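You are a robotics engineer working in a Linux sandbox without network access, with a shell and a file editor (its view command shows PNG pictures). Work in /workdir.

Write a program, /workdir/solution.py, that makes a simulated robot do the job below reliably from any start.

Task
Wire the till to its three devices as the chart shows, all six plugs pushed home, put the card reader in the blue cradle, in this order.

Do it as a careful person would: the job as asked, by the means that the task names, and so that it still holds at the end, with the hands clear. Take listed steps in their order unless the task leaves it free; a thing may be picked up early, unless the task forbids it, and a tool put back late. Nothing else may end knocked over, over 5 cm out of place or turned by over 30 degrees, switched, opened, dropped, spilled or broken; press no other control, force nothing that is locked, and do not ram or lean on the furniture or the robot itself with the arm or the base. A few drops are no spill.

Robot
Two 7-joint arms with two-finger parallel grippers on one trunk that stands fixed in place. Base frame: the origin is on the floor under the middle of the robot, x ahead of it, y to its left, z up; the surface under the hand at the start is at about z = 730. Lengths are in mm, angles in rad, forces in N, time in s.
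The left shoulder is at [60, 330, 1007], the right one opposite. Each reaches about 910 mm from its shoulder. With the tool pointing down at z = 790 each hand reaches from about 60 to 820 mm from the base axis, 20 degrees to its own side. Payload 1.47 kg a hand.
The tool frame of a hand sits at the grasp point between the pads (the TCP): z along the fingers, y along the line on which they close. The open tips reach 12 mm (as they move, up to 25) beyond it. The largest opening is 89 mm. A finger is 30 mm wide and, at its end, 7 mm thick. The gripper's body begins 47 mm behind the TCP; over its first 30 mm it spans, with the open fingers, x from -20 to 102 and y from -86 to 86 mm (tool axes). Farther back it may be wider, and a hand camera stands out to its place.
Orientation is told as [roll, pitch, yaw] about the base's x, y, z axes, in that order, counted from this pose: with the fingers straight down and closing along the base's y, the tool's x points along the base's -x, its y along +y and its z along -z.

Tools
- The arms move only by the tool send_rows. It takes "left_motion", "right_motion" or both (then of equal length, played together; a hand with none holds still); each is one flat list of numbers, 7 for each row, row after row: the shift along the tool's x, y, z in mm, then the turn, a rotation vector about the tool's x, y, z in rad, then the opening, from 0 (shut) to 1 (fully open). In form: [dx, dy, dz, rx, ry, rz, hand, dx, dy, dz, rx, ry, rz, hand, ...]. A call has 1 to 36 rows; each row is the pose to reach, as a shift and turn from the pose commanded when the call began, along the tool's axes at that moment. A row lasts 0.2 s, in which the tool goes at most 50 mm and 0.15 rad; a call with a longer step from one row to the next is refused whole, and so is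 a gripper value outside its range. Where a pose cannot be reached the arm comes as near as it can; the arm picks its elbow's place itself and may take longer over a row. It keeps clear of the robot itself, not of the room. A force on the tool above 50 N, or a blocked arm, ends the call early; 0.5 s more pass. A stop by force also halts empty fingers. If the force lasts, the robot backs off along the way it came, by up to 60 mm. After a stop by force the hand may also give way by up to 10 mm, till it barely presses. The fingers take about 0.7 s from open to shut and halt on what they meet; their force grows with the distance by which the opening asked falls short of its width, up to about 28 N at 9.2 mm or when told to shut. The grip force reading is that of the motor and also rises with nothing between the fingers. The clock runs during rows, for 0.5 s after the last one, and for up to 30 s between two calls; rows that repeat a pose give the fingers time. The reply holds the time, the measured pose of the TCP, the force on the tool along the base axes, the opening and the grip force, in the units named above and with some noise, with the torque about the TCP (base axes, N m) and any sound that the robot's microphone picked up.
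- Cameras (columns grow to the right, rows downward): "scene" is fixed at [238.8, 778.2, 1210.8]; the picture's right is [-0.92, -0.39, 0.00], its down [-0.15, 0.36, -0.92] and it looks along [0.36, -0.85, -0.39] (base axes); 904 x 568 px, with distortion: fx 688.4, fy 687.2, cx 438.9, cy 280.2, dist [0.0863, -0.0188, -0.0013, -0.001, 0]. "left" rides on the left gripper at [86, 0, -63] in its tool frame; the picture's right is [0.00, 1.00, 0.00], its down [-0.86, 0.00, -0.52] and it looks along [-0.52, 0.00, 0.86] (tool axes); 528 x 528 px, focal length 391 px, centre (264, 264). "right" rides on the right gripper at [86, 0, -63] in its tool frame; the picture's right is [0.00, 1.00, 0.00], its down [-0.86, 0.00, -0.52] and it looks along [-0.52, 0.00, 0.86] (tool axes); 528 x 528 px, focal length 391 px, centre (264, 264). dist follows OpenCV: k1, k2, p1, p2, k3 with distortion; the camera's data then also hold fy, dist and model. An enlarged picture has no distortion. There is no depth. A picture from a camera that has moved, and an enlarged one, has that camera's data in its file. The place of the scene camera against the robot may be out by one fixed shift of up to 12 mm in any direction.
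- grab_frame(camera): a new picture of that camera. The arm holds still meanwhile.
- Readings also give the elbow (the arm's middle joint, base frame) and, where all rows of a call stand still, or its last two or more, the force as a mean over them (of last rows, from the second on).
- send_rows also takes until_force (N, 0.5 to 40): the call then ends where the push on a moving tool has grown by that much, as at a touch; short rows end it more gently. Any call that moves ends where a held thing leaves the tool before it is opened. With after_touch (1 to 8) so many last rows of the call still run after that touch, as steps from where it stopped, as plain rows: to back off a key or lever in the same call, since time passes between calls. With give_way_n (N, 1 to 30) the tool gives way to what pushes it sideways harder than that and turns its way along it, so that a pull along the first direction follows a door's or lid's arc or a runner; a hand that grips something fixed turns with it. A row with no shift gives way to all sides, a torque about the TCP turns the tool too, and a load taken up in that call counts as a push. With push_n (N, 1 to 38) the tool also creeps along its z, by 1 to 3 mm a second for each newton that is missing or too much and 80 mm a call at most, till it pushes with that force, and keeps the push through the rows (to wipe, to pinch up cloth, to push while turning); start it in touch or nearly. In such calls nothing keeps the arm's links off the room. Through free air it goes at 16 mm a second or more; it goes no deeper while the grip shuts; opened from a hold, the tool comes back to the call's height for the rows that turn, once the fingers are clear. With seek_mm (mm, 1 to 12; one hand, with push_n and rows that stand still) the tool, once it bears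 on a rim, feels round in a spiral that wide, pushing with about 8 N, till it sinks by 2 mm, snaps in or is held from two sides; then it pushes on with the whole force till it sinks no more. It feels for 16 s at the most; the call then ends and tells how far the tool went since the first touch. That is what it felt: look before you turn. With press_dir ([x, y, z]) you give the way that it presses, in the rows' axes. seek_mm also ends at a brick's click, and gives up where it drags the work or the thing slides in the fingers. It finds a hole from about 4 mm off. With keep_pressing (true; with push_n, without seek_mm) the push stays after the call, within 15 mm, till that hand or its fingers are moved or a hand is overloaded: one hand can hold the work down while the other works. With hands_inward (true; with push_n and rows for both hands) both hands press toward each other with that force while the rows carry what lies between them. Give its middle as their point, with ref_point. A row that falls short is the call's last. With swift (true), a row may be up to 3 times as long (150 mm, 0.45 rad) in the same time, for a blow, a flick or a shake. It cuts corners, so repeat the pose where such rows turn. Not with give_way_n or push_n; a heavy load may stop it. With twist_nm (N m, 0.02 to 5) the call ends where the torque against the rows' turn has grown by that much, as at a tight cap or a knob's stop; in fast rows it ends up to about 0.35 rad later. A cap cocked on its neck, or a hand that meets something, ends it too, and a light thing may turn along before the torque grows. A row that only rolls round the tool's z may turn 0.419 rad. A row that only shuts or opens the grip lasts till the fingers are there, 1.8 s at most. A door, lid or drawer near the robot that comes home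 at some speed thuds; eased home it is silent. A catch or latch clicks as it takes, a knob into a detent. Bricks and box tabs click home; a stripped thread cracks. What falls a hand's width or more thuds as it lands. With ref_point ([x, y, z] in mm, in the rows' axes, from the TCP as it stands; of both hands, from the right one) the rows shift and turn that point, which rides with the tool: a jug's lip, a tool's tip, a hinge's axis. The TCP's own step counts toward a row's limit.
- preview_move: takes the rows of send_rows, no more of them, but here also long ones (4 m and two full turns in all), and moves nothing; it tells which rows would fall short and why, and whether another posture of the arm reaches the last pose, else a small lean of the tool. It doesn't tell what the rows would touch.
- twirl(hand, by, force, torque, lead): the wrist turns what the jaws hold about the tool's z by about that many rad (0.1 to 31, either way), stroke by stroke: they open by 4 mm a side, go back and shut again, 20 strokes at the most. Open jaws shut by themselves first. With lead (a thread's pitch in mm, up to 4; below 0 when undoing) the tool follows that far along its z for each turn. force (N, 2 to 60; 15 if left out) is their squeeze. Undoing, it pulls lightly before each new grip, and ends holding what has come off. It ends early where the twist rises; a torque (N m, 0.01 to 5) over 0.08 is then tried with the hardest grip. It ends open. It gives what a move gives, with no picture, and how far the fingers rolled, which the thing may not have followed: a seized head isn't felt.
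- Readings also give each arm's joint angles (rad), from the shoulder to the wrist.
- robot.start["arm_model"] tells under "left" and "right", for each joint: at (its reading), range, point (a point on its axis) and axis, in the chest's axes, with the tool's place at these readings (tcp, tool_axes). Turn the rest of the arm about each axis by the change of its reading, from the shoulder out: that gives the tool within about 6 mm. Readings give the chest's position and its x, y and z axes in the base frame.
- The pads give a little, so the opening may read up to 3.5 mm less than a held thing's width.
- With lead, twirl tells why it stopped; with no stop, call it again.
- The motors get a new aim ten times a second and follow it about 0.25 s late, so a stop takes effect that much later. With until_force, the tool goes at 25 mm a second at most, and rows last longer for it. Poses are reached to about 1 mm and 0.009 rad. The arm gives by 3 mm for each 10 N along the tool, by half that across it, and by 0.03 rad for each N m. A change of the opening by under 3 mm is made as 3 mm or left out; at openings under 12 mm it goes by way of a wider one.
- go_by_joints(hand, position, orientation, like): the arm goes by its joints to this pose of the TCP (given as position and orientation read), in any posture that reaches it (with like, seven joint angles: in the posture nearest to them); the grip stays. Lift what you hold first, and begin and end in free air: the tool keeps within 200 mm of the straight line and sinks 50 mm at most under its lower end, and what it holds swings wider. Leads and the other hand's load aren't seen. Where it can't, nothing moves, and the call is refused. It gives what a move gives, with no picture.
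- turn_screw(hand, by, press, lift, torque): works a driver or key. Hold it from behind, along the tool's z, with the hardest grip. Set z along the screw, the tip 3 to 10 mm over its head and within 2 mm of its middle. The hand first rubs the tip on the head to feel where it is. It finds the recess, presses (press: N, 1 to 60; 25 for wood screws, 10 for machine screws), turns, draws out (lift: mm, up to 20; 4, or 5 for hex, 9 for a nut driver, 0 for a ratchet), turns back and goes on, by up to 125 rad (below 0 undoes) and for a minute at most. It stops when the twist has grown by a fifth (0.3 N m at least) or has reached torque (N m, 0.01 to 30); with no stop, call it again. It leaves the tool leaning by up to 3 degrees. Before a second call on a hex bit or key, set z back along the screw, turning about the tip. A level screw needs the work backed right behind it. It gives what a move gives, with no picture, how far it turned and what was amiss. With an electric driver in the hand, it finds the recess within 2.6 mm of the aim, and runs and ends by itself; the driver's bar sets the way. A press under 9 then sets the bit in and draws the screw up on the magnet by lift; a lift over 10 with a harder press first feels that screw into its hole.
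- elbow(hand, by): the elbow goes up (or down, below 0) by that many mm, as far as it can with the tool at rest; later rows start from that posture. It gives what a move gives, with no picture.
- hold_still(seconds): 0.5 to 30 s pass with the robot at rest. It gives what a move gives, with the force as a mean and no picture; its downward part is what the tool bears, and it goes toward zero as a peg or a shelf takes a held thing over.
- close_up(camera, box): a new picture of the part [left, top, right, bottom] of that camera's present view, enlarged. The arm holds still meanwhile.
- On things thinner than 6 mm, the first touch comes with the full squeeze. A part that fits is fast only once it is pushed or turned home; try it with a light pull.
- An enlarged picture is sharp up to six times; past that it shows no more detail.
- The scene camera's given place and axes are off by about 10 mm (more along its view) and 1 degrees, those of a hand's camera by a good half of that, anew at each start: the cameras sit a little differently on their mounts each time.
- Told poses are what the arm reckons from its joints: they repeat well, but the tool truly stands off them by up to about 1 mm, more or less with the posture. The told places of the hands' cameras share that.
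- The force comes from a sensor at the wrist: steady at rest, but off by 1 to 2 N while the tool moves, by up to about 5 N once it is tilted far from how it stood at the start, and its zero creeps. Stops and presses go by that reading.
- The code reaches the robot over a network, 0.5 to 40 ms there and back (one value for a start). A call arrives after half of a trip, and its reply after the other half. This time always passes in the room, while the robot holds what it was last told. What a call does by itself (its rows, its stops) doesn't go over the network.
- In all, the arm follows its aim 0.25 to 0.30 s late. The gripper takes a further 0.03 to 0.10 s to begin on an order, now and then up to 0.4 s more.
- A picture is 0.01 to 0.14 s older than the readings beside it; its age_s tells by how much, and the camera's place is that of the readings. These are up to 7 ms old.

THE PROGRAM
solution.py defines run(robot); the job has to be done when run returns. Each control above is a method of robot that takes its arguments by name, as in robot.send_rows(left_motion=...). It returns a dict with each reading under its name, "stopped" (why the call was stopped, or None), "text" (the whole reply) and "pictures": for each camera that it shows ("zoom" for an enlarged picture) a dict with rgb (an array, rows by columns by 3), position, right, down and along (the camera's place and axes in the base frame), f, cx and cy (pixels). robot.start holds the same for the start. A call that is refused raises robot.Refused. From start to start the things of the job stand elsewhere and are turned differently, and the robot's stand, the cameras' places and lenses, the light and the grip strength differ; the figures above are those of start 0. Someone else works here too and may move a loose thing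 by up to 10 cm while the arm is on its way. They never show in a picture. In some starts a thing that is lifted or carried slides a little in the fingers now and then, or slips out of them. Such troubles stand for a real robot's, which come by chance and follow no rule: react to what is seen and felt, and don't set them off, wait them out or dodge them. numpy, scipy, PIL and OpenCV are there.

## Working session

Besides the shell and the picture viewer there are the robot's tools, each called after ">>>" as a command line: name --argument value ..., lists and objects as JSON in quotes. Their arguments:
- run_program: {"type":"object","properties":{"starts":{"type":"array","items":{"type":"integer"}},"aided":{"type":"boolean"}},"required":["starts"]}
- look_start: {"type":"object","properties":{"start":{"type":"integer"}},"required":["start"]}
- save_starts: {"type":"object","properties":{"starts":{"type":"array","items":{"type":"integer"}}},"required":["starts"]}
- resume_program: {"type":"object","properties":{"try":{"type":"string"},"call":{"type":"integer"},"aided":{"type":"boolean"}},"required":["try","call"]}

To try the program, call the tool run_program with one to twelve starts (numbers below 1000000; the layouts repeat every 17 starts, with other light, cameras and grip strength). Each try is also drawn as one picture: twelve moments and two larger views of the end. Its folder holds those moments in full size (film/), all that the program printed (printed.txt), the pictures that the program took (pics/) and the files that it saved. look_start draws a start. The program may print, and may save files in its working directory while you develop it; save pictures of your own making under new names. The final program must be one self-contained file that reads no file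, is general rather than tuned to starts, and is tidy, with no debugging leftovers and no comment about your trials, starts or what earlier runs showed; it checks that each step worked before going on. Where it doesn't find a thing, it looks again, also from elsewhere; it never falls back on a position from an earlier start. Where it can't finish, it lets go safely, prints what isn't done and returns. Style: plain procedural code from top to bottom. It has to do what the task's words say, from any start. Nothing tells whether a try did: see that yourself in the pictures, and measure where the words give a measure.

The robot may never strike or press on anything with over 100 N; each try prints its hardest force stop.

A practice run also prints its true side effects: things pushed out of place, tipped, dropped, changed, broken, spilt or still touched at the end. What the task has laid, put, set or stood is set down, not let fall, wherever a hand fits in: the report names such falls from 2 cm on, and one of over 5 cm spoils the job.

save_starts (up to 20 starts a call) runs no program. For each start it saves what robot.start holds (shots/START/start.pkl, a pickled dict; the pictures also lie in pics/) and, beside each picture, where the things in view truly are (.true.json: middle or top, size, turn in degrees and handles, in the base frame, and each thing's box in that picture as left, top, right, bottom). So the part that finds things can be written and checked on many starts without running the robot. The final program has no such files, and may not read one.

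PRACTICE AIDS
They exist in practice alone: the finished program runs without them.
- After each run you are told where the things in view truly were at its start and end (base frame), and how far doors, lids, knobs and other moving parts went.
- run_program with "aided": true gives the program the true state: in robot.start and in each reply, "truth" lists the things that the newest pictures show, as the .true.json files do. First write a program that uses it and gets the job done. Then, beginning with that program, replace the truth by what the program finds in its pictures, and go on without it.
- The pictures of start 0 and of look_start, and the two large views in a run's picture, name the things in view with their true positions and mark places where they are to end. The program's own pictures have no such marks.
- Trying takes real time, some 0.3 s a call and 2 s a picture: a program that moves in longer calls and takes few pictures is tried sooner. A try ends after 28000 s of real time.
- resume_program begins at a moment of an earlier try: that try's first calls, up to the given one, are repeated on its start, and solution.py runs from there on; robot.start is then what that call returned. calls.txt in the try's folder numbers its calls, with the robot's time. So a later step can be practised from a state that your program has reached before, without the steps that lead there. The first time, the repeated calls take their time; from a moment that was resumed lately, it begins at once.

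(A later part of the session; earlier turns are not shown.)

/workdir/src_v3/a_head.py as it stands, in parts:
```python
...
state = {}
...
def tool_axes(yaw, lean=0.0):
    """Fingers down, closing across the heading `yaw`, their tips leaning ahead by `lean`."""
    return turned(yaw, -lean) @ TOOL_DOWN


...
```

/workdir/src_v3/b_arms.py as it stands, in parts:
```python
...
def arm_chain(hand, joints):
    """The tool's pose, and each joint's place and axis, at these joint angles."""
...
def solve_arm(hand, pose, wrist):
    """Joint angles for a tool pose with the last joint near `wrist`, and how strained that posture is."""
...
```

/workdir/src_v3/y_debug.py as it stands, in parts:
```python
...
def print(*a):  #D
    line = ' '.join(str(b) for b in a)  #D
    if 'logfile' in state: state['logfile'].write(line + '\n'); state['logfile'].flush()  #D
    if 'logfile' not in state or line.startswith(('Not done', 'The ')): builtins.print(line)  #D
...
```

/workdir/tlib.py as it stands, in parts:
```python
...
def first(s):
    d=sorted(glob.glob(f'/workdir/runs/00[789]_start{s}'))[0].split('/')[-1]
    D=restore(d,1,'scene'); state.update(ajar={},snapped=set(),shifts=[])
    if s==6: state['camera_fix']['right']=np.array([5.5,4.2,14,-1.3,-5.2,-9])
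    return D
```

View /workdir/m.jpg

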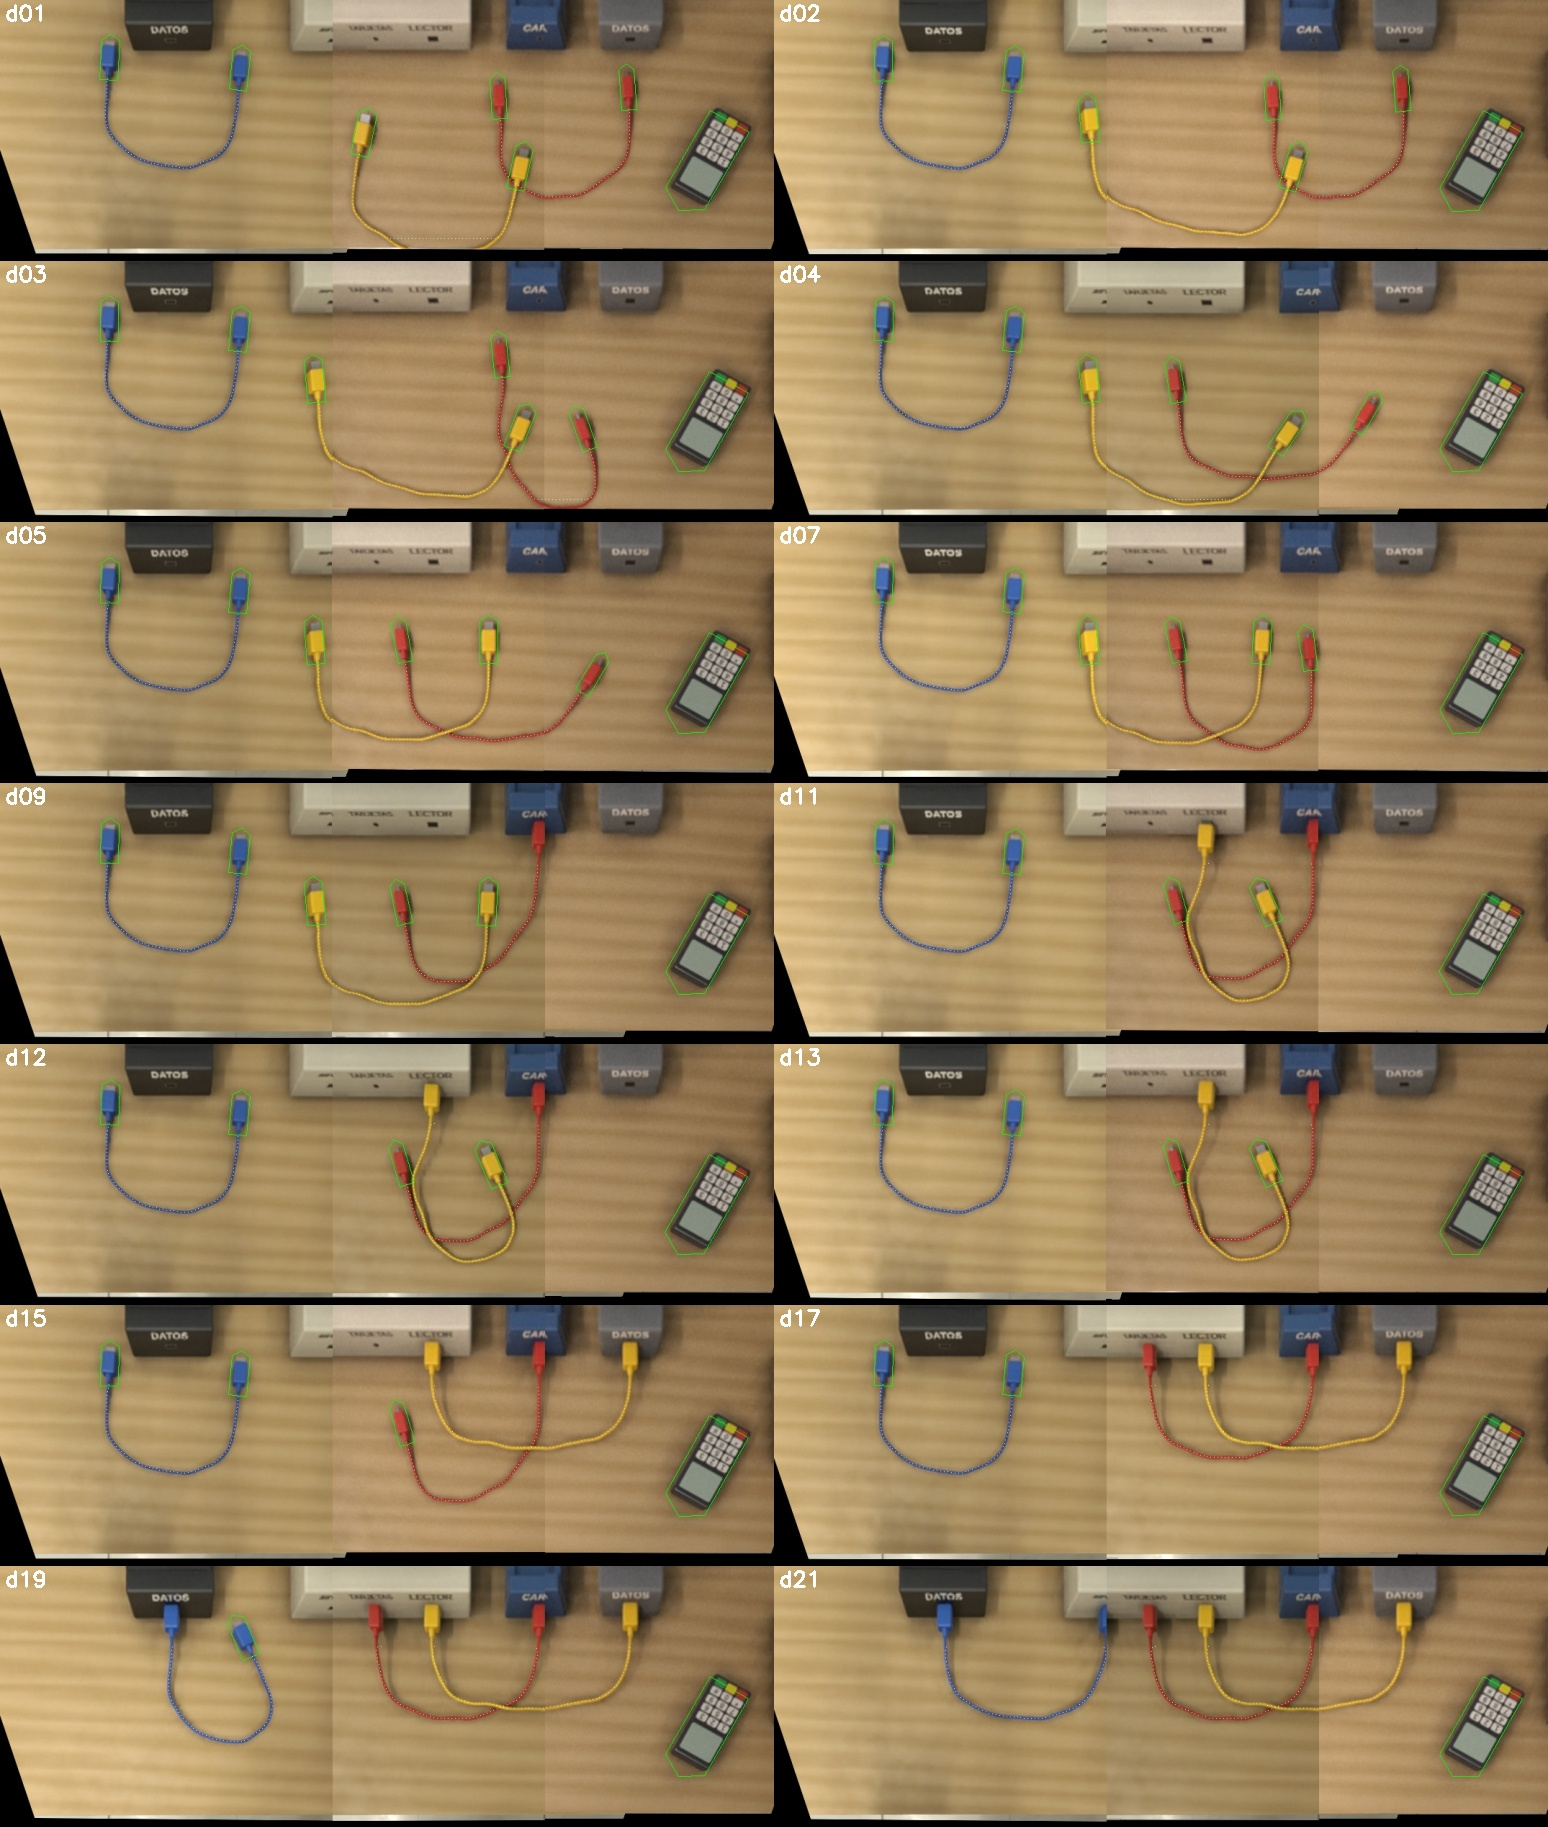

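```bash
cd /workdir && cat > t5.py <<'E'
from tlib import *
import re
num=lambda s:np.array([float(x) for x in s.split()])
H={};I={};PR={}
for d in sorted(glob.glob('runs/010_start*')):
    L=open(d+'/log.txt').read().split('\n'); P=[]
    for i,l in enumerate(L):
        if l.startswith('  truth') and 'plug' in l and not l.endswith(' 0'): H.setdefault(l.split()[1],[]).append(num(re.findall(r'\[(.*?)\]',l)[0]))
        if l.startswith('  in hand') and L[i-1].startswith('  in hand'):
            t=[x for x in L[i:i+5] if x.startswith('  truth')]
            if t: I.setdefault(t[0].split()[1],[]).append(np.r_[num(re.findall(r'\[(.*?)\]',l)[0]),num(re.findall(r'\[(.*?)\]',l)[1])[1:],np.radians(90-float(t[0].split()[-2]))])
        if l.startswith('  try'): c=l.split("'")[1]
        if l.startswith('  press'): b=re.findall(r'\[(.*?)\]',l); P.append((num(b[0])[0],-num(b[1])[0]))
        elif P and not l.startswith('   '):
            P=np.array(P); k=np.argmax(P[:,1]>11.5); j=np.argmax(P[:,1]>2); PR.setdefault(c,[]).append((round(P[k,0]-P[j,0],1),round(P[j,0]-P[-1,0],1))); P=[]
np.set_printoptions(precision=3,suppress=True)
for c in H: print(c,'hover',np.median(H[c],0),np.std(H[c],0),'\n  inhand',np.median(I[c],0),np.std(I[c],0),'\n  ',' '.join('%g/%g'%p for p in PR[c]))
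D=first(0); m=state['robot'].start['arm_model']['left']; print(np.array(m['range']).T)
for y in (-60,-100,-130,-150,-165,-180):
    j,s=solve_arm('left',(np.array([627,y,776.]),tool_axes(0,.165)),-2.4); print(y,j,s,np.linalg.norm(arm_chain('left',j)[1][5]-arm_chain('left',j)[1][1]))
print(np.array(m['point']))
E
python t5.py; grep -h 'reader in hand\|lowered\|in cradle\|truth card' runs/010*/log.txt | cut -c1-110 | head -50
```

```text
yellow hover [ 3.15  0.65 -3.3 ] [1.131 1.316 0.817] 
  inhand [ 1.925  0.135 -1.935 -0.023 -0.002  0.   ] [2.185 0.332 1.3   0.034 0.007 0.023] 
   6.3/-10.6 5.2/-9.8 5.8/-10.3 4.8/-10 5.3/-9.8 4.3/-6 1.2/-5 0/-1.4 7.4/-12.1 6.5/-10.8 6.5/-11.1 4.9/-9.7 4.3/-9.8 5.6/-10.3 6.1/-11 5.7/-10.5 6.9/-11 0/-5.2 7.3/-10.8 4.9/-12
red hover [ 2.5   0.05 -2.1 ] [0.936 1.359 0.612] 
  inhand [ 1.19   0.16  -1.27  -0.005 -0.003  0.   ] [0.927 0.344 0.639 0.012 0.008 0.   ] 
   3.3/-8 3.8/-8.3 4.3/-8.7 3.4/-8.2 3.8/-8.7 4.2/-8.6 4.1/-8.6 3.8/-8.4 4.1/-8.2 3.1/-7.9 5.4/-9.8 3.4/-7.8 3.8/-8.5 3.4/-8 4/-8.4 4.2/-8.3
blue hover [ 1.7  0.9 -1.4] [0.591 0.749 0.853] 
  inhand [ 1.66   0.03  -1.295 -0.005 -0.001  0.   ] [1.32  0.278 1.116 0.01  0.008 0.009] 
   2.9/-7.5 3.4/-8.2 5.4/-9.3 2.7/-7.4 3.2/-8 3.2/-8 3.5/-8.3 3.6/-8.5 3.3/-7.9 4.1/-8.7 3.2/-8 3.7/-8.4 4.1/-8.3 -3.1/0 2.9/-7.5 3.6/-8 3.4/-8.1
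[[-3.054 -2.025 -3.054 -0.052 -3.054 -1.658 -3.054]
 [ 3.054  2.059  3.054  3.159  3.054  3.107  3.054]]
-60 [ 0.633  0.881 -0.008  1.331 -0.126  0.799 -2.432] 0.005612960267349747 580.2320826571593
-100 [ 0.682  0.984 -0.01   1.145 -0.122  0.888 -2.394] 0.006721272755379351 604.7098472000894
-130 [ 0.715  1.086 -0.009  0.957 -0.12   0.977 -2.369] 0.00634704138151956 624.0007302507249
-150 [ 0.736  1.182 -0.009  0.78  -0.117  1.059 -2.357] 0.006284390621384464 637.2623051790233
-165 [ 0.751  1.314 -0.004  0.536 -0.117  1.173 -2.352] 0.0032567434368001896 647.4051215185177
-180 [ 0.773  1.197 -0.026  0.754 -0.099  1.068 -2.334] inf 638.8297543896477
[[ 60.  330.    0. ]
 [ 60.  330.    0. ]
 [  0.7 378.7 282.8]
 [ 46.8 357.6 296.1]
 [361.9 205.2 267. ]
 [361.9 205.2 267. ]
 [429.8 171.1 170. ]]
  truth card reader [-0.7 -0.1 -0. ] -0.2 [613.0, -397.0, 744.0] 0 0.58
  reader in hand [-1.2  0.1 -1.2] [-0.     0.006 -0.   ] 0.6
  reader in hand [ 0.2  0.  -0.5] [ 0.    -0.011 -0.001] 0.58
  lowered [-0.6  0.4 -0.8]
  in cradle? [-1.6  1.4  0. ] [0.004 0.    1.   ]
  truth card reader [0.4 0.9 0.7] -0.8 [585.0, -506.0, 744.0] 0 0.54
  reader in hand [ 0.9  0.3 -0. ] [-0.    -0.002  0.   ] 0.43
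  reader in hand [ 0.3  0.  -0. ] [-0.     0.004  0.   ] 0.42
  lowered [-0.  -0.1  0.7]
  in cradle? [ 0.8 -0.1 -0. ] [ 0.002 -0.     1.   ]
  truth card reader [0.5 1.3 0.4] -0.4 [502.0, -353.0, 744.0] 0 0.69
  reader in hand [ 0.3  0.7 -0.5] [ 0.     0.001 -0.003] 0.56
  reader in hand [ 0.1  0.1 -0.4] [-0.     0.    -0.002] 0.6
  lowered [1.  0.7 3.1]
  in cradle? [ 1.9  0.5 -0.5] [0.    0.001 1.   ]
  truth card reader [1.  0.5 0.7] -0.2 [579.0, -381.0, 744.0] 0 0.61
  truth card reader [1.  0.  0.6] -0.1 [580.0, -419.0, 744.0] 0 0.64
  reader in hand [ 1.1  0.6 -0.1] [-0.     0.003 -0.   ] 0.45
  reader in hand [ 0.3  0.1 -0.2] [-0.     0.001 -0.002] 0.5
  lowered [ 0.4 -0.3  0.1]
  in cradle? [ 0.6  0.1 -0. ] [0.002 0.    1.   ]
  truth card reader [ 0.2 -0.6  0.1] 0.2 [654.0, -432.0, 744.0] 0 0.51
  reader in hand [ 1.2 -0.4 -0.3] [-0.  0. -0.] 0.43
  reader in hand [ 0.2 -0.1 -0.8] [-0.002  0.009 -0.   ] 0.41
  lowered [-0.  1.  0.]
  in cradle? [ 0.4  0.  -0. ] [0.002 0.    1.   ]
  truth card reader [ 0.1 -1.7 -0.5] 0.4 [530.0, -371.0, 744.0] 0 0.58
  truth card reader [ 0.2 -1.3  0.4] -0.1 [535.0, -419.0, 744.0] 0 0.59
  reader in hand [-1.7 -0.2 -0.4] [-0.    -0.002  0.001] 0.44
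  reader in hand [ 0.6 -0.1 -0.4] [-0.     0.004 -0.   ] 0.46
  lowered [ 2.1  0.6 -0.5]
  in cradle? [ 1.9 -0.3 -0.2] [ 0.001 -0.001  1.   ]
  truth card reader [ 0.6 -1.   0.1] -0.4 [552.0, -427.0, 744.0] 0 0.56
  truth card reader [ 1.2 -0.6  0.6] -0.0 [557.0, -469.0, 744.0] 0 0.56
  reader in hand [ 0.3  0.1 -0.3] [ 0.    -0.005 -0.   ] 0.44
  reader in hand [ 0.4 -0.1 -0.1] [-0.001  0.001 -0.003] 0.38
  lowered [0.1 0.4 0.1]
  in cradle? [0.8 0.  0.1] [0. 0. 1.]
  truth card reader [-1.9  1.2  0.1] 0.4 [482.0, -304.0, 744.0] 0 0.51
  reader in hand [-0.6 -0.2 -0.8] [ 0.    -0.014  0.   ] 0.46
  reader in hand [ 0.2 -0.1 -0.6] [-0.001  0.014 -0.001] 0.39
  lowered [-0.2  0.3 -0.7]
  in cradle? [-1.9 -0.3 -0. ] [ 0.002 -0.     1.   ]
```

```bash
cd /workdir && ls && wc -l src/*.py && cat build.sh && cat src/a_head.py src/b_arms.py
```

```text
build.sh
cal.py
cal005.pkl
fing005.pkl
geo.py
kin.py
m.jpg
m1.jpg
m2.py
mont.py
mont2.py
pics
pstat.py
runs
scenes.pkl
shots
showlog.py
solution.py
src
src_v1
src_v2
src_v3
start0
sumlog.py
t1.py
t2.py
t3.py
t4.py
t5.py
t_cal.py
t_col.py
t_fing.py
t_fing2.py
t_fing3.py
t_plug.py
t_sock.py
tlib.py
tr.py
v
x1.py
x2.py
x3.py
x4.py
x5.py
xlib.py
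  108 src/a_head.py
  138 src/b_arms.py
  116 src/c_camera.py
  123 src/d_sockets.py
  201 src/e_things.py
  177 src/f_scene.py
   95 src/g_a_grips.py
  112 src/g_b_order.py
   94 src/g_c_plugs.py
   78 src/g_d_reader.py
  384 src/h_do.py
   47 src/y_debug.py
 1673 total
#!/bin/bash
cd /workdir
if [ "$1" = final ]; then cat src/[a-h]_*.py | grep -v '#D$' > solution.py; else cat src/[a-y]_*.py > solution.py; fi
python -c "import ast;ast.parse(open('solution.py').read())" && wc -l solution.py
"""Wire the till to its printer, cradle and scanner, then lay the card reader in the cradle.

Lengths are in mm, angles in rad, forces in N. A pose is a pair (position, axes), with the
axes as the columns of a matrix. Plugs and the reader have x along their length and z up.
"""
import functools
import itertools

import cv2
import numpy as np
from scipy import ndimage, sparse, special
from scipy.optimize import least_squares
from scipy.spatial.transform import Rotation

# The leads as the chart shows them: the device each one serves, its plugs and its sockets.
LEADS = {
    "blue": {"device": "printer", "width": 19.0, "tip": 9.0, "cable": 347.0, "hole": (13.1, 5.6), "corner": 0.1},
    "red": {"device": "cradle", "width": 15.0, "tip": 10.0, "cable": 347.0, "hole": (6.5, 6.5), "corner": 3.25},
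    "yellow": {"device": "scanner", "width": 19.0, "tip": 13.0, "cable": 381.0, "hole": (13.1, 9.0), "corner": 0.1},
}
PLUG_LENGTH, PLUG_HEIGHT, PLUG_ROUNDING, SLEEVE_LENGTH, CABLE_HEIGHT = 30.0, 15.0, 2.8, 10.0, 4.0
# The devices stand in a row with their sockets toward the robot: mm to the left of the till's middle socket.
SOCKET_ROW = {("blue", "printer"): 290.0, ("blue", "till"): 75.0, ("red", "till"): 0.0,
              ("yellow", "till"): -75.0, ("red", "cradle"): -215.0, ("yellow", "scanner"): -345.0}
SOCKETS = [socket for colour in LEADS for socket in SOCKET_ROW if socket[0] == colour]
SOCKET_HEIGHT, SOCKET_RIM = 24.0, 0.75
READER_SIZE = np.array([118.0, 56.0, 28.0])
# The room the devices take, from the table under the till's middle socket: depth, left, height (from, to).
DEVICE_BOXES = [
    (0, 200, -112, 112, 0, 49), (33, 200, -108, 108, 0, 133),                                   # till
    (0, 150, 235, 345, 0, 49), (28, 150, 237, 343, 0, 130),                                     # printer
    (0, 22, -258, -172, 0, 50), (0, 165, -257, -173, 0, 38), (154, 165, -257, -173, 0, 43),     # cradle
    (0, 92, -384, -306, 0, 47), (31, 97, -379, -311, 0, 141),                                   # scanner
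]
# The goods at both ends of the free stretch of counter, and the chart behind it.
BORDER_BOXES = [(-200, 60, -800, -543, 0, 45), (-150, 0, -800, -576, 0, 115),
                (-270, 200, 590, 800, 0, 70), (190, 330, -230, 260, 0, 270)]
FREE_STRETCH = np.array([[-262.0, -545.0], [130.0, 590.0]])
POCKET = np.array([88.0, 0.0, 6.0])  # the floor of the cradle's pocket, from its socket

X, Y, Z = np.eye(3)
TOOL_DOWN = np.diag([-1.0, 1.0, -1.0])
SIDE = {"left": 1, "right": -1}
FULL_OPENING = 89.0
TRAVEL_HEIGHT = 225.0
MOST_STRAIN = 1.0
HOVER = 90.0
CARRY_FORCE, PUSH_FORCE = 5.5, 31.0
MAP_STEP = 2.0
CAMERA_PLACE = np.array([86.2, 0.0, -63.3])
CAMERA_AXES = np.array([[0, 1, 0], [-0.8556, 0, -0.5177], [-0.5177, 0, 0.8556]]).T
# Straight pieces of one open finger's outline in the tool frame; the other is its mirror image.
FINGER_EDGES = np.array([
    [[9.0, 44.4, 10.85], [-10.0, 44.4, 10.85]],
    [[-14.32, 44.4, 6.0], [-14.32, 44.4, -14.0]],
    [[15.4, 51.6, 10.0], [15.4, 51.6, 0.0]],
    [[15.4, 47.0, 11.0], [15.4, 49.5, 11.0]],
])

state = {}


# ---------------------------------------------------------------- geometry

def turned(yaw, pitch=0.0, roll=0.0):
    return Rotation.from_euler("xyz", [roll, pitch, yaw]).as_matrix()


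def tool_axes(yaw, lean=0.0):
    """Fingers down, closing across the heading `yaw`, their tips leaning ahead by `lean`."""
    return turned(yaw, -lean) @ TOOL_DOWN


def heading(direction):
    return float(np.arctan2(direction[1], direction[0]))


def unit(vectors):
    return vectors / (np.linalg.norm(vectors, axis=-1, keepdims=True) + 1e-9)


def compose(outer, inner):
    return outer[0] + outer[1] @ inner[0], outer[1] @ inner[1]


def inverse(pose):
    return -pose[1].T @ pose[0], pose[1].T


def shifted(pose, shift):
    return pose[0] + shift, pose[1]


def nudged(pose, step):
    """The pose after a shift and a turn along its own axes."""
    return compose(pose, (step[:3], cv2.Rodrigues(step[3:6])[0]))


def angle_between(axes, other):
    return float(np.linalg.norm(cv2.Rodrigues(axes.T @ other)[0]))


def box_distance(points, half, rounding=0.0):
    """Signed distance of points from a rounded box about the origin."""
    outside = np.abs(points) - half + rounding
    return np.linalg.norm(np.maximum(outside, 0), axis=-1) + np.minimum(outside.max(axis=-1), 0) - rounding


# ---------------------------------------------------------------- arms

def act(control, **arguments):
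    state["reply"] = getattr(state["robot"], control)(**arguments)
    state["heard"] += "".join(line for line in state["reply"]["text"].splitlines() if line.startswith("heard"))
    trace(control, arguments)  #D
    return state["reply"]


def tool_pose(hand):
    roll, pitch, yaw = state["reply"][hand + "_orientation"]
    return np.array(state["reply"][hand + "_position"], float), turned(yaw, pitch, roll) @ TOOL_DOWN


def grip_width(hand):
    return state["reply"][hand + "_gripper_width"]


def joint_angles(hand):
    return np.array(state["reply"][hand + "_joint angles"], float)


def arm_chain(hand, joints):
    """The tool's pose, and each joint's place and axis, at these joint angles."""
    start = state["robot"].start
    model = start["arm_model"][hand]
    place, axes = np.array(start["chest position"], float), np.array(start["chest axes"], float).T
    points, directions = [], []
    for point, axis, angle in zip(np.array(model["point"]), np.array(model["axis"]), joints - model["at"]):
        points.append(place + axes @ point)
        directions.append(axes @ axis)
        axes = axes @ cv2.Rodrigues(axis * angle)[0]
        place = points[-1] - axes @ point
    return (place + axes @ model["tcp"], axes @ np.array(model["tool_axes"]).T), np.array(points), np.array(directions)


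def solve_arm(hand, pose, wrist):
    """Joint angles for a tool pose with the last joint near `wrist`, and how strained that posture is."""
    model = state["robot"].start["arm_model"][hand]
    low, high = np.array(model["range"]).T
    azimuth = heading(pose[0] - model["point"][0])
    roll = np.pi + SIDE[hand] * (heading(np.cross(pose[1][:, 1], Z)) - azimuth)
    roll += 2 * np.pi * np.round((wrist - roll) / (2 * np.pi))
    joints = np.clip([-SIDE[hand] * azimuth, 0.4, 0.0, 1.8, 0.0, 1.3, roll], low, high)
    for _ in range(40):
        reached, points, directions = arm_chain(hand, joints)
        error = np.r_[pose[0] - reached[0], 300 * cv2.Rodrigues(pose[1] @ reached[1].T)[0].ravel()]
        slope = np.r_[np.cross(directions, reached[0] - points).T, 300 * directions.T]
        cramp = joints - np.clip(joints, low + 0.4, high - 0.4)
        strain = np.r_[0.5 * joints[2], 3 * cramp]
        easing = np.r_[0.5 * np.eye(7)[[2]], 3 * np.diag(cramp != 0), 0.5 * np.eye(7)]
        step = np.linalg.lstsq(np.r_[slope / 10, easing], np.r_[error / 10, -strain, np.zeros(7)], rcond=None)[0]
        joints = np.clip(joints + step / max(1.0, np.abs(step).max() / 0.4), low, high)
        if np.abs(step).max() < 0.004:
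            break
    return joints, np.linalg.norm(strain) if np.linalg.norm(error) < 2 else np.inf


def path_strain(hand, poses, wrist):
    """The posture at the first pose and the worst strain along the poses."""
    first, worst = None, 0.0
    for pose in poses:
        joints, strain = solve_arm(hand, pose, wrist)
        first, worst, wrist = joints if first is None else first, max(worst, strain), joints[6]
        if worst > MOST_STRAIN:
            return first, np.inf
    return first, worst


def row_to(hand, pose):
    shift, axes = compose(inverse(tool_pose(hand)), pose)
    return np.r_[shift, cv2.Rodrigues(axes)[0].ravel()]


def move(hand, pose, opening=None, step=45.0, rest=0, **options):
    """A straight move of the tool, with the fingers going to `opening`; tells whether it got there."""
    if opening is not None:
        state["opening"][hand] = opening
    whole = row_to(hand, pose)
    count = int(np.clip(np.ceil(max(np.linalg.norm(whole[:3]) / step, np.linalg.norm(whole[3:]) / 0.12)), 1, 36 - rest))
    shares = [(row + 1) / count for row in range(count)] + [1.0] * rest
    rows = [float(value) for share in shares for value in (*(whole * share), state["opening"][hand] / FULL_OPENING)]
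    reply = act("send_rows", **{hand + "_motion": rows}, **options)
    place, axes = tool_pose(hand)
    return not reply["stopped"] and np.linalg.norm(place - pose[0]) < 4 and angle_between(axes, pose[1]) < 0.04


def set_fingers(hand, opening):
    state["opening"][hand] = opening
    act("send_rows", **{hand + "_motion": [0.0] * 6 + [opening / FULL_OPENING]})
    return grip_width(hand)


def overhead(pose):
    """The pose raised, and drawn back, to where the hand is over everything on the counter."""
    rise = max(state["table"] + TRAVEL_HEIGHT - pose[0][2], 0.0)
    return shifted(pose, np.array([-0.5 * rise, 0.0, rise]))


def swing(hand, pose, wrist=None):
    """Bring an empty hand to a pose from above, by its joints."""
    if tool_pose(hand)[0][2] < state["table"] + TRAVEL_HEIGHT - 10:
        move(hand, overhead(tool_pose(hand)))
    above, now = overhead(pose), joint_angles(hand)[6]
    postures = [solve_arm(hand, above, side) for side in ((-2.5, 2.5) if wrist is None else (wrist,))]
    joints = min(postures, key=lambda posture: posture[1] + 0.1 * abs(posture[0][6] - now))[0]
    orientation = Rotation.from_matrix(above[1] @ TOOL_DOWN).as_euler("xyz")
    for detour in (False, True):
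        try:
            if detour:
                move(hand, (resting_place(hand), tool_pose(hand)[1]))
            act("go_by_joints", hand=hand, position=above[0].tolist(), orientation=orientation.tolist(), like=joints.tolist())
            break
        except state["robot"].Refused as refusal:
            print('refused', hand, above[0].round(), refusal)  #D
            if detour:
                return False
    return move(hand, pose)


def resting_place(hand):
    return np.array([320.0, SIDE[hand] * 520.0, 1060.0])


def rest(hand):
    """Take a hand out of the way, without unwinding its wrist."""
    if np.linalg.norm(tool_pose(hand)[0] - resting_place(hand)) > 20:
        wrist = np.sign(joint_angles(hand)[6])
        swing(hand, (resting_place(hand), tool_axes(SIDE[hand] * (0.63 - 0.4 * wrist))), 2.5 * wrist)


def travel(hand, pose, wrist=None):
    """Bring an empty hand to a pose, fingers wide open, with the other hand out of its way."""
    rest("left" if hand == "right" else "right")
    state["busy"], state["opening"][hand] = hand, FULL_OPENING
    return swing(hand, pose, wrist)
```

```bash
cd /workdir && cat src/h_do.py
```

```text
# ---------------------------------------------------------------- handling

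def over_table(hand, opening):
    """Height of the fingertips' lowest corner over the table."""
    place, axes = tool_pose(hand)
    return (place + axes[:, 2] * finger_reach(opening))[2] - 15 * abs(axes[2, 0]) - state["table"]


def lower(hand, depth, force=3.0):
    """Go gently down by `depth` at most; tells whether something was touched."""
    goal = shifted(tool_pose(hand), -depth * Z)
    if depth > 14 and not move(hand, shifted(goal, 10 * Z), step=5.0, until_force=force + 1):
        return True
    move(hand, goal, step=1.5, until_force=force)
    return bool(state["reply"]["stopped"])


def let_go(hand, opening):
    """Open the fingers and draw them off the way they came."""
    set_fingers(hand, opening)
    move(hand, backed(tool_pose(hand), 20), step=5.0, until_force=8.0)
    move(hand, backed(tool_pose(hand), 50))
    state["load"] = None


def set_down(hand, opening):
    """Lower what the hand holds until it rests, and let go."""
    if grip_width(hand) > 2:
        lower(hand, max(over_table(hand, grip_width(hand)), 0) + 3)
    let_go(hand, opening)


def hover(grip):
    """Bring the hand over its grip with the fingers ready, and take a picture."""
    hand, above = grip["hand"], backed(grip["tool"], HOVER)
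    if not (travel(hand, above, grip["wrist"]) or move(hand, above)):
        return None
    return look(hand)


def reaimed(grip, pose):
    """The same grip on a thing that has been seen more exactly, or None if it has been moved."""
    along, height, lean, flip = grip["style"]
    tool = grip_pose(pose, grip["width"], along, height, lean, flip)
    print('  reaim', (tool[0] - grip['tool'][0]).round(1), round(angle_between(tool[1], grip['tool'][1]), 3))  #D
    if np.linalg.norm(tool[0] - grip["tool"][0]) > 10 or angle_between(tool[1], grip["tool"][1]) > 0.3:
        return None
    return dict(grip, tool=tool, hold=compose(inverse(tool), level(pose)))


def reach_down(grip):
    """Bring the open fingers down round a thing; a low grip takes its height from a touch of the table."""
    hand, height = grip["hand"], grip["style"][1]
    move(hand, backed(grip["tool"], HOVER - 25), opening=grip["opening"], rest=2)
    move(hand, backed(grip["tool"], 35), step=20.0)
    if not move(hand, backed(grip["tool"], 7), step=5.0, until_force=4.0):
        return False
    if height > CABLE_HEIGHT:
        return move(hand, grip["tool"], step=2.0, until_force=4.0) or tool_pose(hand)[0][2] < grip["tool"][0][2] + 2.5
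    move(hand, shifted(grip["tool"], 4 * Z), step=2.0, until_force=4.0)
    touched = lower(hand, over_table(hand, grip["opening"]) + 3.5)
    error = over_table(hand, grip["opening"])
    print('  touch', touched, round(error + state['table'], 1))  #D
    if touched and abs(state["table"] + error - state["origin"][2] - 0.5) < 3:
        state["table"] += error
    move(hand, shifted(tool_pose(hand), (height + 0.8) * Z))
    return error < 6


def take_plug(plug, grip):
    """Pick a plug up by its sides; gives the grip as it turned out, or None."""
    colour, view = plug["colour"], hover(grip)
    if view is None:
        return None
    pose, seen = fit_plug(view, colour, plug["pose"], np.array([4, 4, 1.5, 0.03, 0.05, 0.15]))
    check_truth(colour + ' plug', pose, seen)  #D
    grip = reaimed(grip, pose) if seen > 0.4 else None
    if grip is None:
        return None
    hand = grip["hand"]
    if reach_down(grip):
        state["load"] = grip
        width = set_fingers(hand, 0.0)
        print('  width', width)  #D
        if width > grip["width"] + 1.2 and over_table(hand, width) < CABLE_HEIGHT:
            set_fingers(hand, grip["opening"])
            move(hand, shifted(tool_pose(hand), 4.5 * Z))
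            width = set_fingers(hand, 0.0)
        if -3.0 < width - grip["width"] < 1.2:
            if grip["style"][1] < CABLE_HEIGHT:
                pose = shifted(pose, along_sight(view, pose[0], state["table"] + PLUG_HEIGHT / 2))
            grip["hold"] = compose(inverse(tool_pose(hand)), level(pose))
            return grip
    let_go(hand, grip["opening"])
    return None


def still_held(grip):
    return abs(grip_width(grip["hand"]) - grip["width"] + 1) < 3


def held_pose(grip):
    return compose(tool_pose(grip["hand"]), grip["hold"])


def carry(grip, poses, step=25.0):
    """Take the held thing through these poses, stopping if it catches or slips out."""
    for pose in poses:
        goal = holding(grip, pose)
        if not (move(grip["hand"], goal, step=step, until_force=CARRY_FORCE) and still_held(grip)):
            return False
    return True


def way_to(grip, goal, height, back):
    """Poses that lift the held thing to `height`, keep it `back` from the devices and end over the goal."""
    start, limit = held_pose(grip), state["origin"][0] - back
    up = np.array([start[0][0], start[0][1], state["table"] + height])
    poses = [(up, start[1])]
    if up[0] > limit + 5:
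        poses.append((np.r_[limit, up[1:]], start[1]))
    return poses + [(np.array([min(goal[0][0], limit), goal[0][1], up[2]]), goal[1])]


def see_in_hand(grip, colour, view):
    """Measure how the plug sits between the fingers; tells whether it was seen."""
    hand = grip["hand"]
    place, axes = grip["hold"]
    expected = compose(tool_pose(hand), (place * [1, 0, 1], axes))
    fits = [fit_plug(view, colour, expected, np.array(spread), flanks=False)
            for spread in ((1.5, 0.2, 0.5, 0.01, 0.015, 0.01), (5.0, 0.3, 4.0, 0.01, 0.2, 0.01))]
    for pose, seen in fits: print('  in hand', (pose[0] - expected[0]).round(2), cv2.Rodrigues(expected[1].T @ pose[1])[0].ravel().round(3), seen)  #D
    pose, seen = fits[1] if fits[1][1] > fits[0][1] + 0.12 else fits[0]
    if seen > 0.3:
        grip["hold"] = compose(inverse(tool_pose(hand)), pose)
    return seen > 0.3


def creep(hand, shift):
    """A small step on from the pose last commanded; gives the force on the tool afterwards."""
    row = [*(tool_pose(hand)[1].T @ shift).tolist(), 0.0, 0.0, 0.0, state["opening"][hand] / FULL_OPENING]
    return np.array(act("send_rows", **{hand + "_motion": row})[hand + "_ft_force"])


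def press(grip, socket):
    """Step the plug ahead, giving way sideways, until it has snapped home or will go no farther."""
    hand, tip = grip["hand"], LEADS[socket[0]]["tip"]
    free, load, heard = creep(hand, 0 * X), np.zeros(3), len(state["heard"])
    for _ in range(35):
        load = creep(hand, np.r_[1.0, np.clip(0.08 * load[1:], -0.5, 0.5)]) - free
        short = (seated_pose(socket)[0] - held_pose(grip)[0])[0]
        snapped = "snap" in state["heard"][heard:]
        print('  press', (held_pose(grip)[0] - seated_pose(socket)[0]).round(1), load.round(1), 'SNAP' * snapped, cv2.Rodrigues(held_pose(grip)[1])[0].ravel().round(3))  #D
        if -load[0] > (14 if snapped else 9 if short > tip - 3 else PUSH_FORCE) or short < -6 or not still_held(grip):
            break
    creep(hand, 0.16 * load[0] * X)
    if snapped:
        state["snapped"].add(socket)
    return snapped


def push_home(grip, socket):
    """Line the held plug up with its socket by eye, then feel for the hole and push it home."""
    hand, colour = grip["hand"], socket[0]
    tip = LEADS[colour]["tip"]
    for _ in range(2):
        if not carry(grip, [shifted(seated_pose(socket), np.array([-tip - 29, 0, -1.5]))], step=5.0):
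            return False
        view = look(hand, held_pose(grip)[0] + 8 * X, 70.0)
        seen = see_in_hand(grip, colour, view)
        place = find_socket([view], colour, state["sockets"][socket], 1.5)
        show_in_hand(view, grip, colour, place)  #D
        if not seen:
            return False
        if place is not None:
            print('  socket slid', (0.7 * along_sight(view, place, state["table"] + SOCKET_HEIGHT)).round(2))  #D
            state["sockets"][socket] = place + 0.7 * along_sight(view, place, state["table"] + SOCKET_HEIGHT)
        home = seated_pose(socket)
        if clearance([holding(grip, home)], grip["width"], fixed_boxes(DEVICE_BOXES)) < 2:
            return False
        move(hand, holding(grip, shifted(home, -(tip + 12) * X)), step=4.0, until_force=CARRY_FORCE)
        for across, up in ((0, 0), (0, 1.8), (0, -1.8), (1.7, 0), (-1.7, 0), (0, 3.6), (0, -3.6)):
            for gap in (7.0, 5.0, 3.0):
                move(hand, holding(grip, shifted(home, np.array([-tip - gap, across, up]))), step=2.0)
            print('  try', socket, across, up)  #D
            if press(grip, socket):
                return True
            entered = (home[0] - held_pose(grip)[0])[0] < tip - 4
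            move(hand, shifted(tool_pose(hand), (home[0] - held_pose(grip)[0] - (tip + 8) * X) * X), step=2.0, until_force=25.0)
            if not still_held(grip):
                return False
            if entered:
                break
    return False


def leave_in_socket(grip, socket):
    let_go(grip["hand"], grip["width"] + 16)
    return note_socket(grip["hand"], socket)


def insert_plug(plan):
    socket = plan["thing"]["socket"]
    grip = take_plug(plan["thing"], plan["grip"])
    if grip is None:
        return False
    if socket in state["ajar"]:
        if press(grip, socket):
            return leave_in_socket(grip, socket)
        move(grip["hand"], holding(grip, shifted(seated_pose(socket), -40 * X)), step=2.0, until_force=25.0)
        state["seated"].discard(socket)
        del state["ajar"][socket]
    if carry(grip, way_to(grip, shifted(seated_pose(socket), -60 * X), 48.0, 75.0)) and push_home(grip, socket):
        return leave_in_socket(grip, socket)
    if still_held(grip) and held_pose(grip)[0][0] > state["origin"][0] - 100:
        carry(grip, [shifted(held_pose(grip), (state["origin"][0] - 110 - held_pose(grip)[0][0]) * X)])
    set_down(grip["hand"], grip["opening"])
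    return False


def shift_plug(plan):
    grip = take_plug(plan["thing"], plan["grip"])
    if grip is None:
        return False
    arrived = carry(grip, way_to(grip, plan["spot"], 42.0, 75.0))
    set_down(grip["hand"], grip["opening"])
    return arrived


def pull_plug(plan):
    grip, colour = plan["grip"], plan["thing"]["colour"]
    pose = compose(grip["tool"], grip["hold"])
    view = hover(grip)
    if view is None:
        return False
    points = patch(pose, (-12, 12), (-9, 9), 1.0)
    cable = points[sample(tint(view, colour)[1].astype(np.float32), pixels(view, points[None]))[0] > 0.5]
    grip = reaimed(grip, (cable.mean(axis=0), pose[1])) if len(cable) > 40 else None
    if grip is None:
        return False
    hand, drawn = grip["hand"], False
    if reach_down(grip):
        state["load"] = grip
        if 0.5 < set_fingers(hand, 0.0) < 6:
            start = shifted(tool_pose(hand), 4 * Z)
            drawn = move(hand, start) and move(hand, shifted(start, plan["spot"][0] - plan["thing"]["pose"][0]), step=5.0, until_force=CARRY_FORCE)
    let_go(hand, grip["opening"])
    return drawn


def take_reader(reader, grip):
    """Pick the reader up by its sides; gives the grip as it turned out, or None."""
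    view = hover(grip)
    if view is None:
        return None
    pose, match = fit_reader(view, reader["pose"], np.array([4, 4, 2, 0.04, 0.03, 0.1]))
    check_truth('card reader', pose, match)  #D
    grip = reaimed(grip, pose) if match > 0.3 else None
    if grip is None:
        return None
    hand = grip["hand"]
    if reach_down(grip):
        state["load"] = grip
        set_fingers(hand, 0.0)
        if still_held(grip):
            grip["hold"] = compose(inverse(tool_pose(hand)), pose)
            return grip
    let_go(hand, grip["opening"])
    return None


def see_reader_in_hand(grip):
    pose, match = fit_reader(look(grip["hand"]), held_pose(grip), np.array([6, 1, 3, 0.02, 0.1, 0.02]))
    print('  reader in hand', (pose[0] - held_pose(grip)[0]).round(1), cv2.Rodrigues(held_pose(grip)[1].T @ pose[1])[0].ravel().round(3), round(match, 2))  #D
    if match > 0.3:
        grip["hold"] = compose(inverse(tool_pose(grip["hand"])), pose)
    return match > 0.3


def shift_reader(plan):
    grip = take_reader(plan["thing"], plan["grip"])
    if grip is None:
        return False
    arrived = carry(grip, way_to(grip, plan["spot"], READER_SIZE[2] / 2 + 20, 75.0))
    arrived = arrived and carry(grip, [shifted(plan["spot"], 20 * Z)])
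    set_down(grip["hand"], grip["opening"])
    return arrived


def lies_in_cradle(hand):
    """Whether the reader is seen lying flat on the floor of the cradle's pocket."""
    floor = state["sockets"]["red", "cradle"] + POCKET
    travel(hand, looking_at(floor + 28 * Z, 250, 0.8, 0.0))
    pose = find_reader(look(hand), floor[:2] - 90, floor[:2] + 90, floor[2] - state["table"])
    if pose is None:
        return False
    offset = pose[0] - floor - READER_SIZE[2] / 2 * Z
    print('  in cradle?', offset.round(1), pose[1][:, 2].round(3))  #D
    return bool(np.all(np.abs(offset) < [10, 7, 4]) and pose[1][2, 2] > np.cos(0.07))


def cradle_reader(plan):
    grip = take_reader(plan["thing"], plan["grip"])
    if grip is None:
        return False
    hand, pocket = grip["hand"], pocket_pose(grip)
    over = shifted(pocket, 27 * Z)
    before = shifted(over, -165 * X)
    if carry(grip, way_to(grip, before, READER_SIZE[2] / 2 + 37, 77.0)) and see_reader_in_hand(grip) and carry(grip, [before, over]):
        for _ in range(3):
            if not (see_reader_in_hand(grip) and carry(grip, [shifted(pocket, 23 * Z)])):
                break
            lower(hand, 27.0)
            print('  lowered', (held_pose(grip)[0] - pocket[0]).round(1))  #D
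            if held_pose(grip)[0][2] < pocket[0][2] + 4.5:
                let_go(hand, READER_SIZE[1] + 14)
                return lies_in_cradle(hand)
            carry(grip, [over])
    if still_held(grip) and held_pose(grip)[0][0] > before[0][0] + 5:
        carry(grip, [shifted(held_pose(grip), 5 * Z), shifted(before, np.array([-60, 0, 5]))])
    set_down(hand, grip["opening"])
    return False


# ---------------------------------------------------------------- the job

def perform(plan):
    print('DO', plan['do'].__name__, plan['thing'].get('colour', ''), plan['thing'].get('socket', ''), plan['grip']['hand'], np.round(plan['grip']['style'], 2), plan['thing']['pose'][0].round(), plan['spot'][0].round() if 'spot' in plan else '', 'call', state['calls'])  #D
    done = plan["do"](plan)
    print('RESULT', done)  #D
    if not done:
        state["setbacks"].append((compose(plan["grip"]["tool"], plan["grip"]["hold"])[0], plan["grip"]["hand"]))
    if "spot" in plan:
        state["shifts"].append(plan["thing"].get("socket"))
    if "pop" in state["heard"]:
        inspect(state["seated"])
    state["heard"] = ""
    return done


def wired():
    return len(state["seated"]) == len(SOCKETS) and not state["ajar"]


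def wire_till():
    idle = 0
    for _ in range(40):
        plan = plan_wiring(survey())
        idle = 0 if plan else idle + 1
        if plan:
            perform(plan)
        if wired() or idle == 2:
            break
    return wired()


def stow_reader():
    for _ in range(8):
        scene = survey()
        plan = scene["reader"] and (plan_cradle(scene) or plan_reader_aside(scene, lengthwise=True))
        if plan and perform(plan) and plan["do"] is cradle_reader:
            return True
    return False


def run(robot):
    state.clear()
    state.update(robot=robot, reply=robot.start, opening=dict.fromkeys(SIDE, FULL_OPENING), table=730.0, busy="left",
                 camera_fix={}, lens={}, wood={}, seated=set(), snapped=set(), ajar={}, heard="",
                 setbacks=[], shifts=[], load=None)
    start_debug()  #D
    stowed = False
    try:
        stowed = find_devices() and wire_till() and stow_reader()
    except robot.Refused as refusal:
        print("The robot refused a move:", refusal)
        if state["load"]:
            set_down(state["load"]["hand"], state["load"]["opening"])
    for hand in SIDE:
        rest(hand)
    for colour, device in SOCKET_ROW:
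        if (colour, device) not in state["seated"]:
            print(f"Not done: the {colour} plug is not in the {device}.")
    print("The till is wired and the card reader lies in its cradle." if stowed else "Not done: the card reader is not in its cradle.")
```

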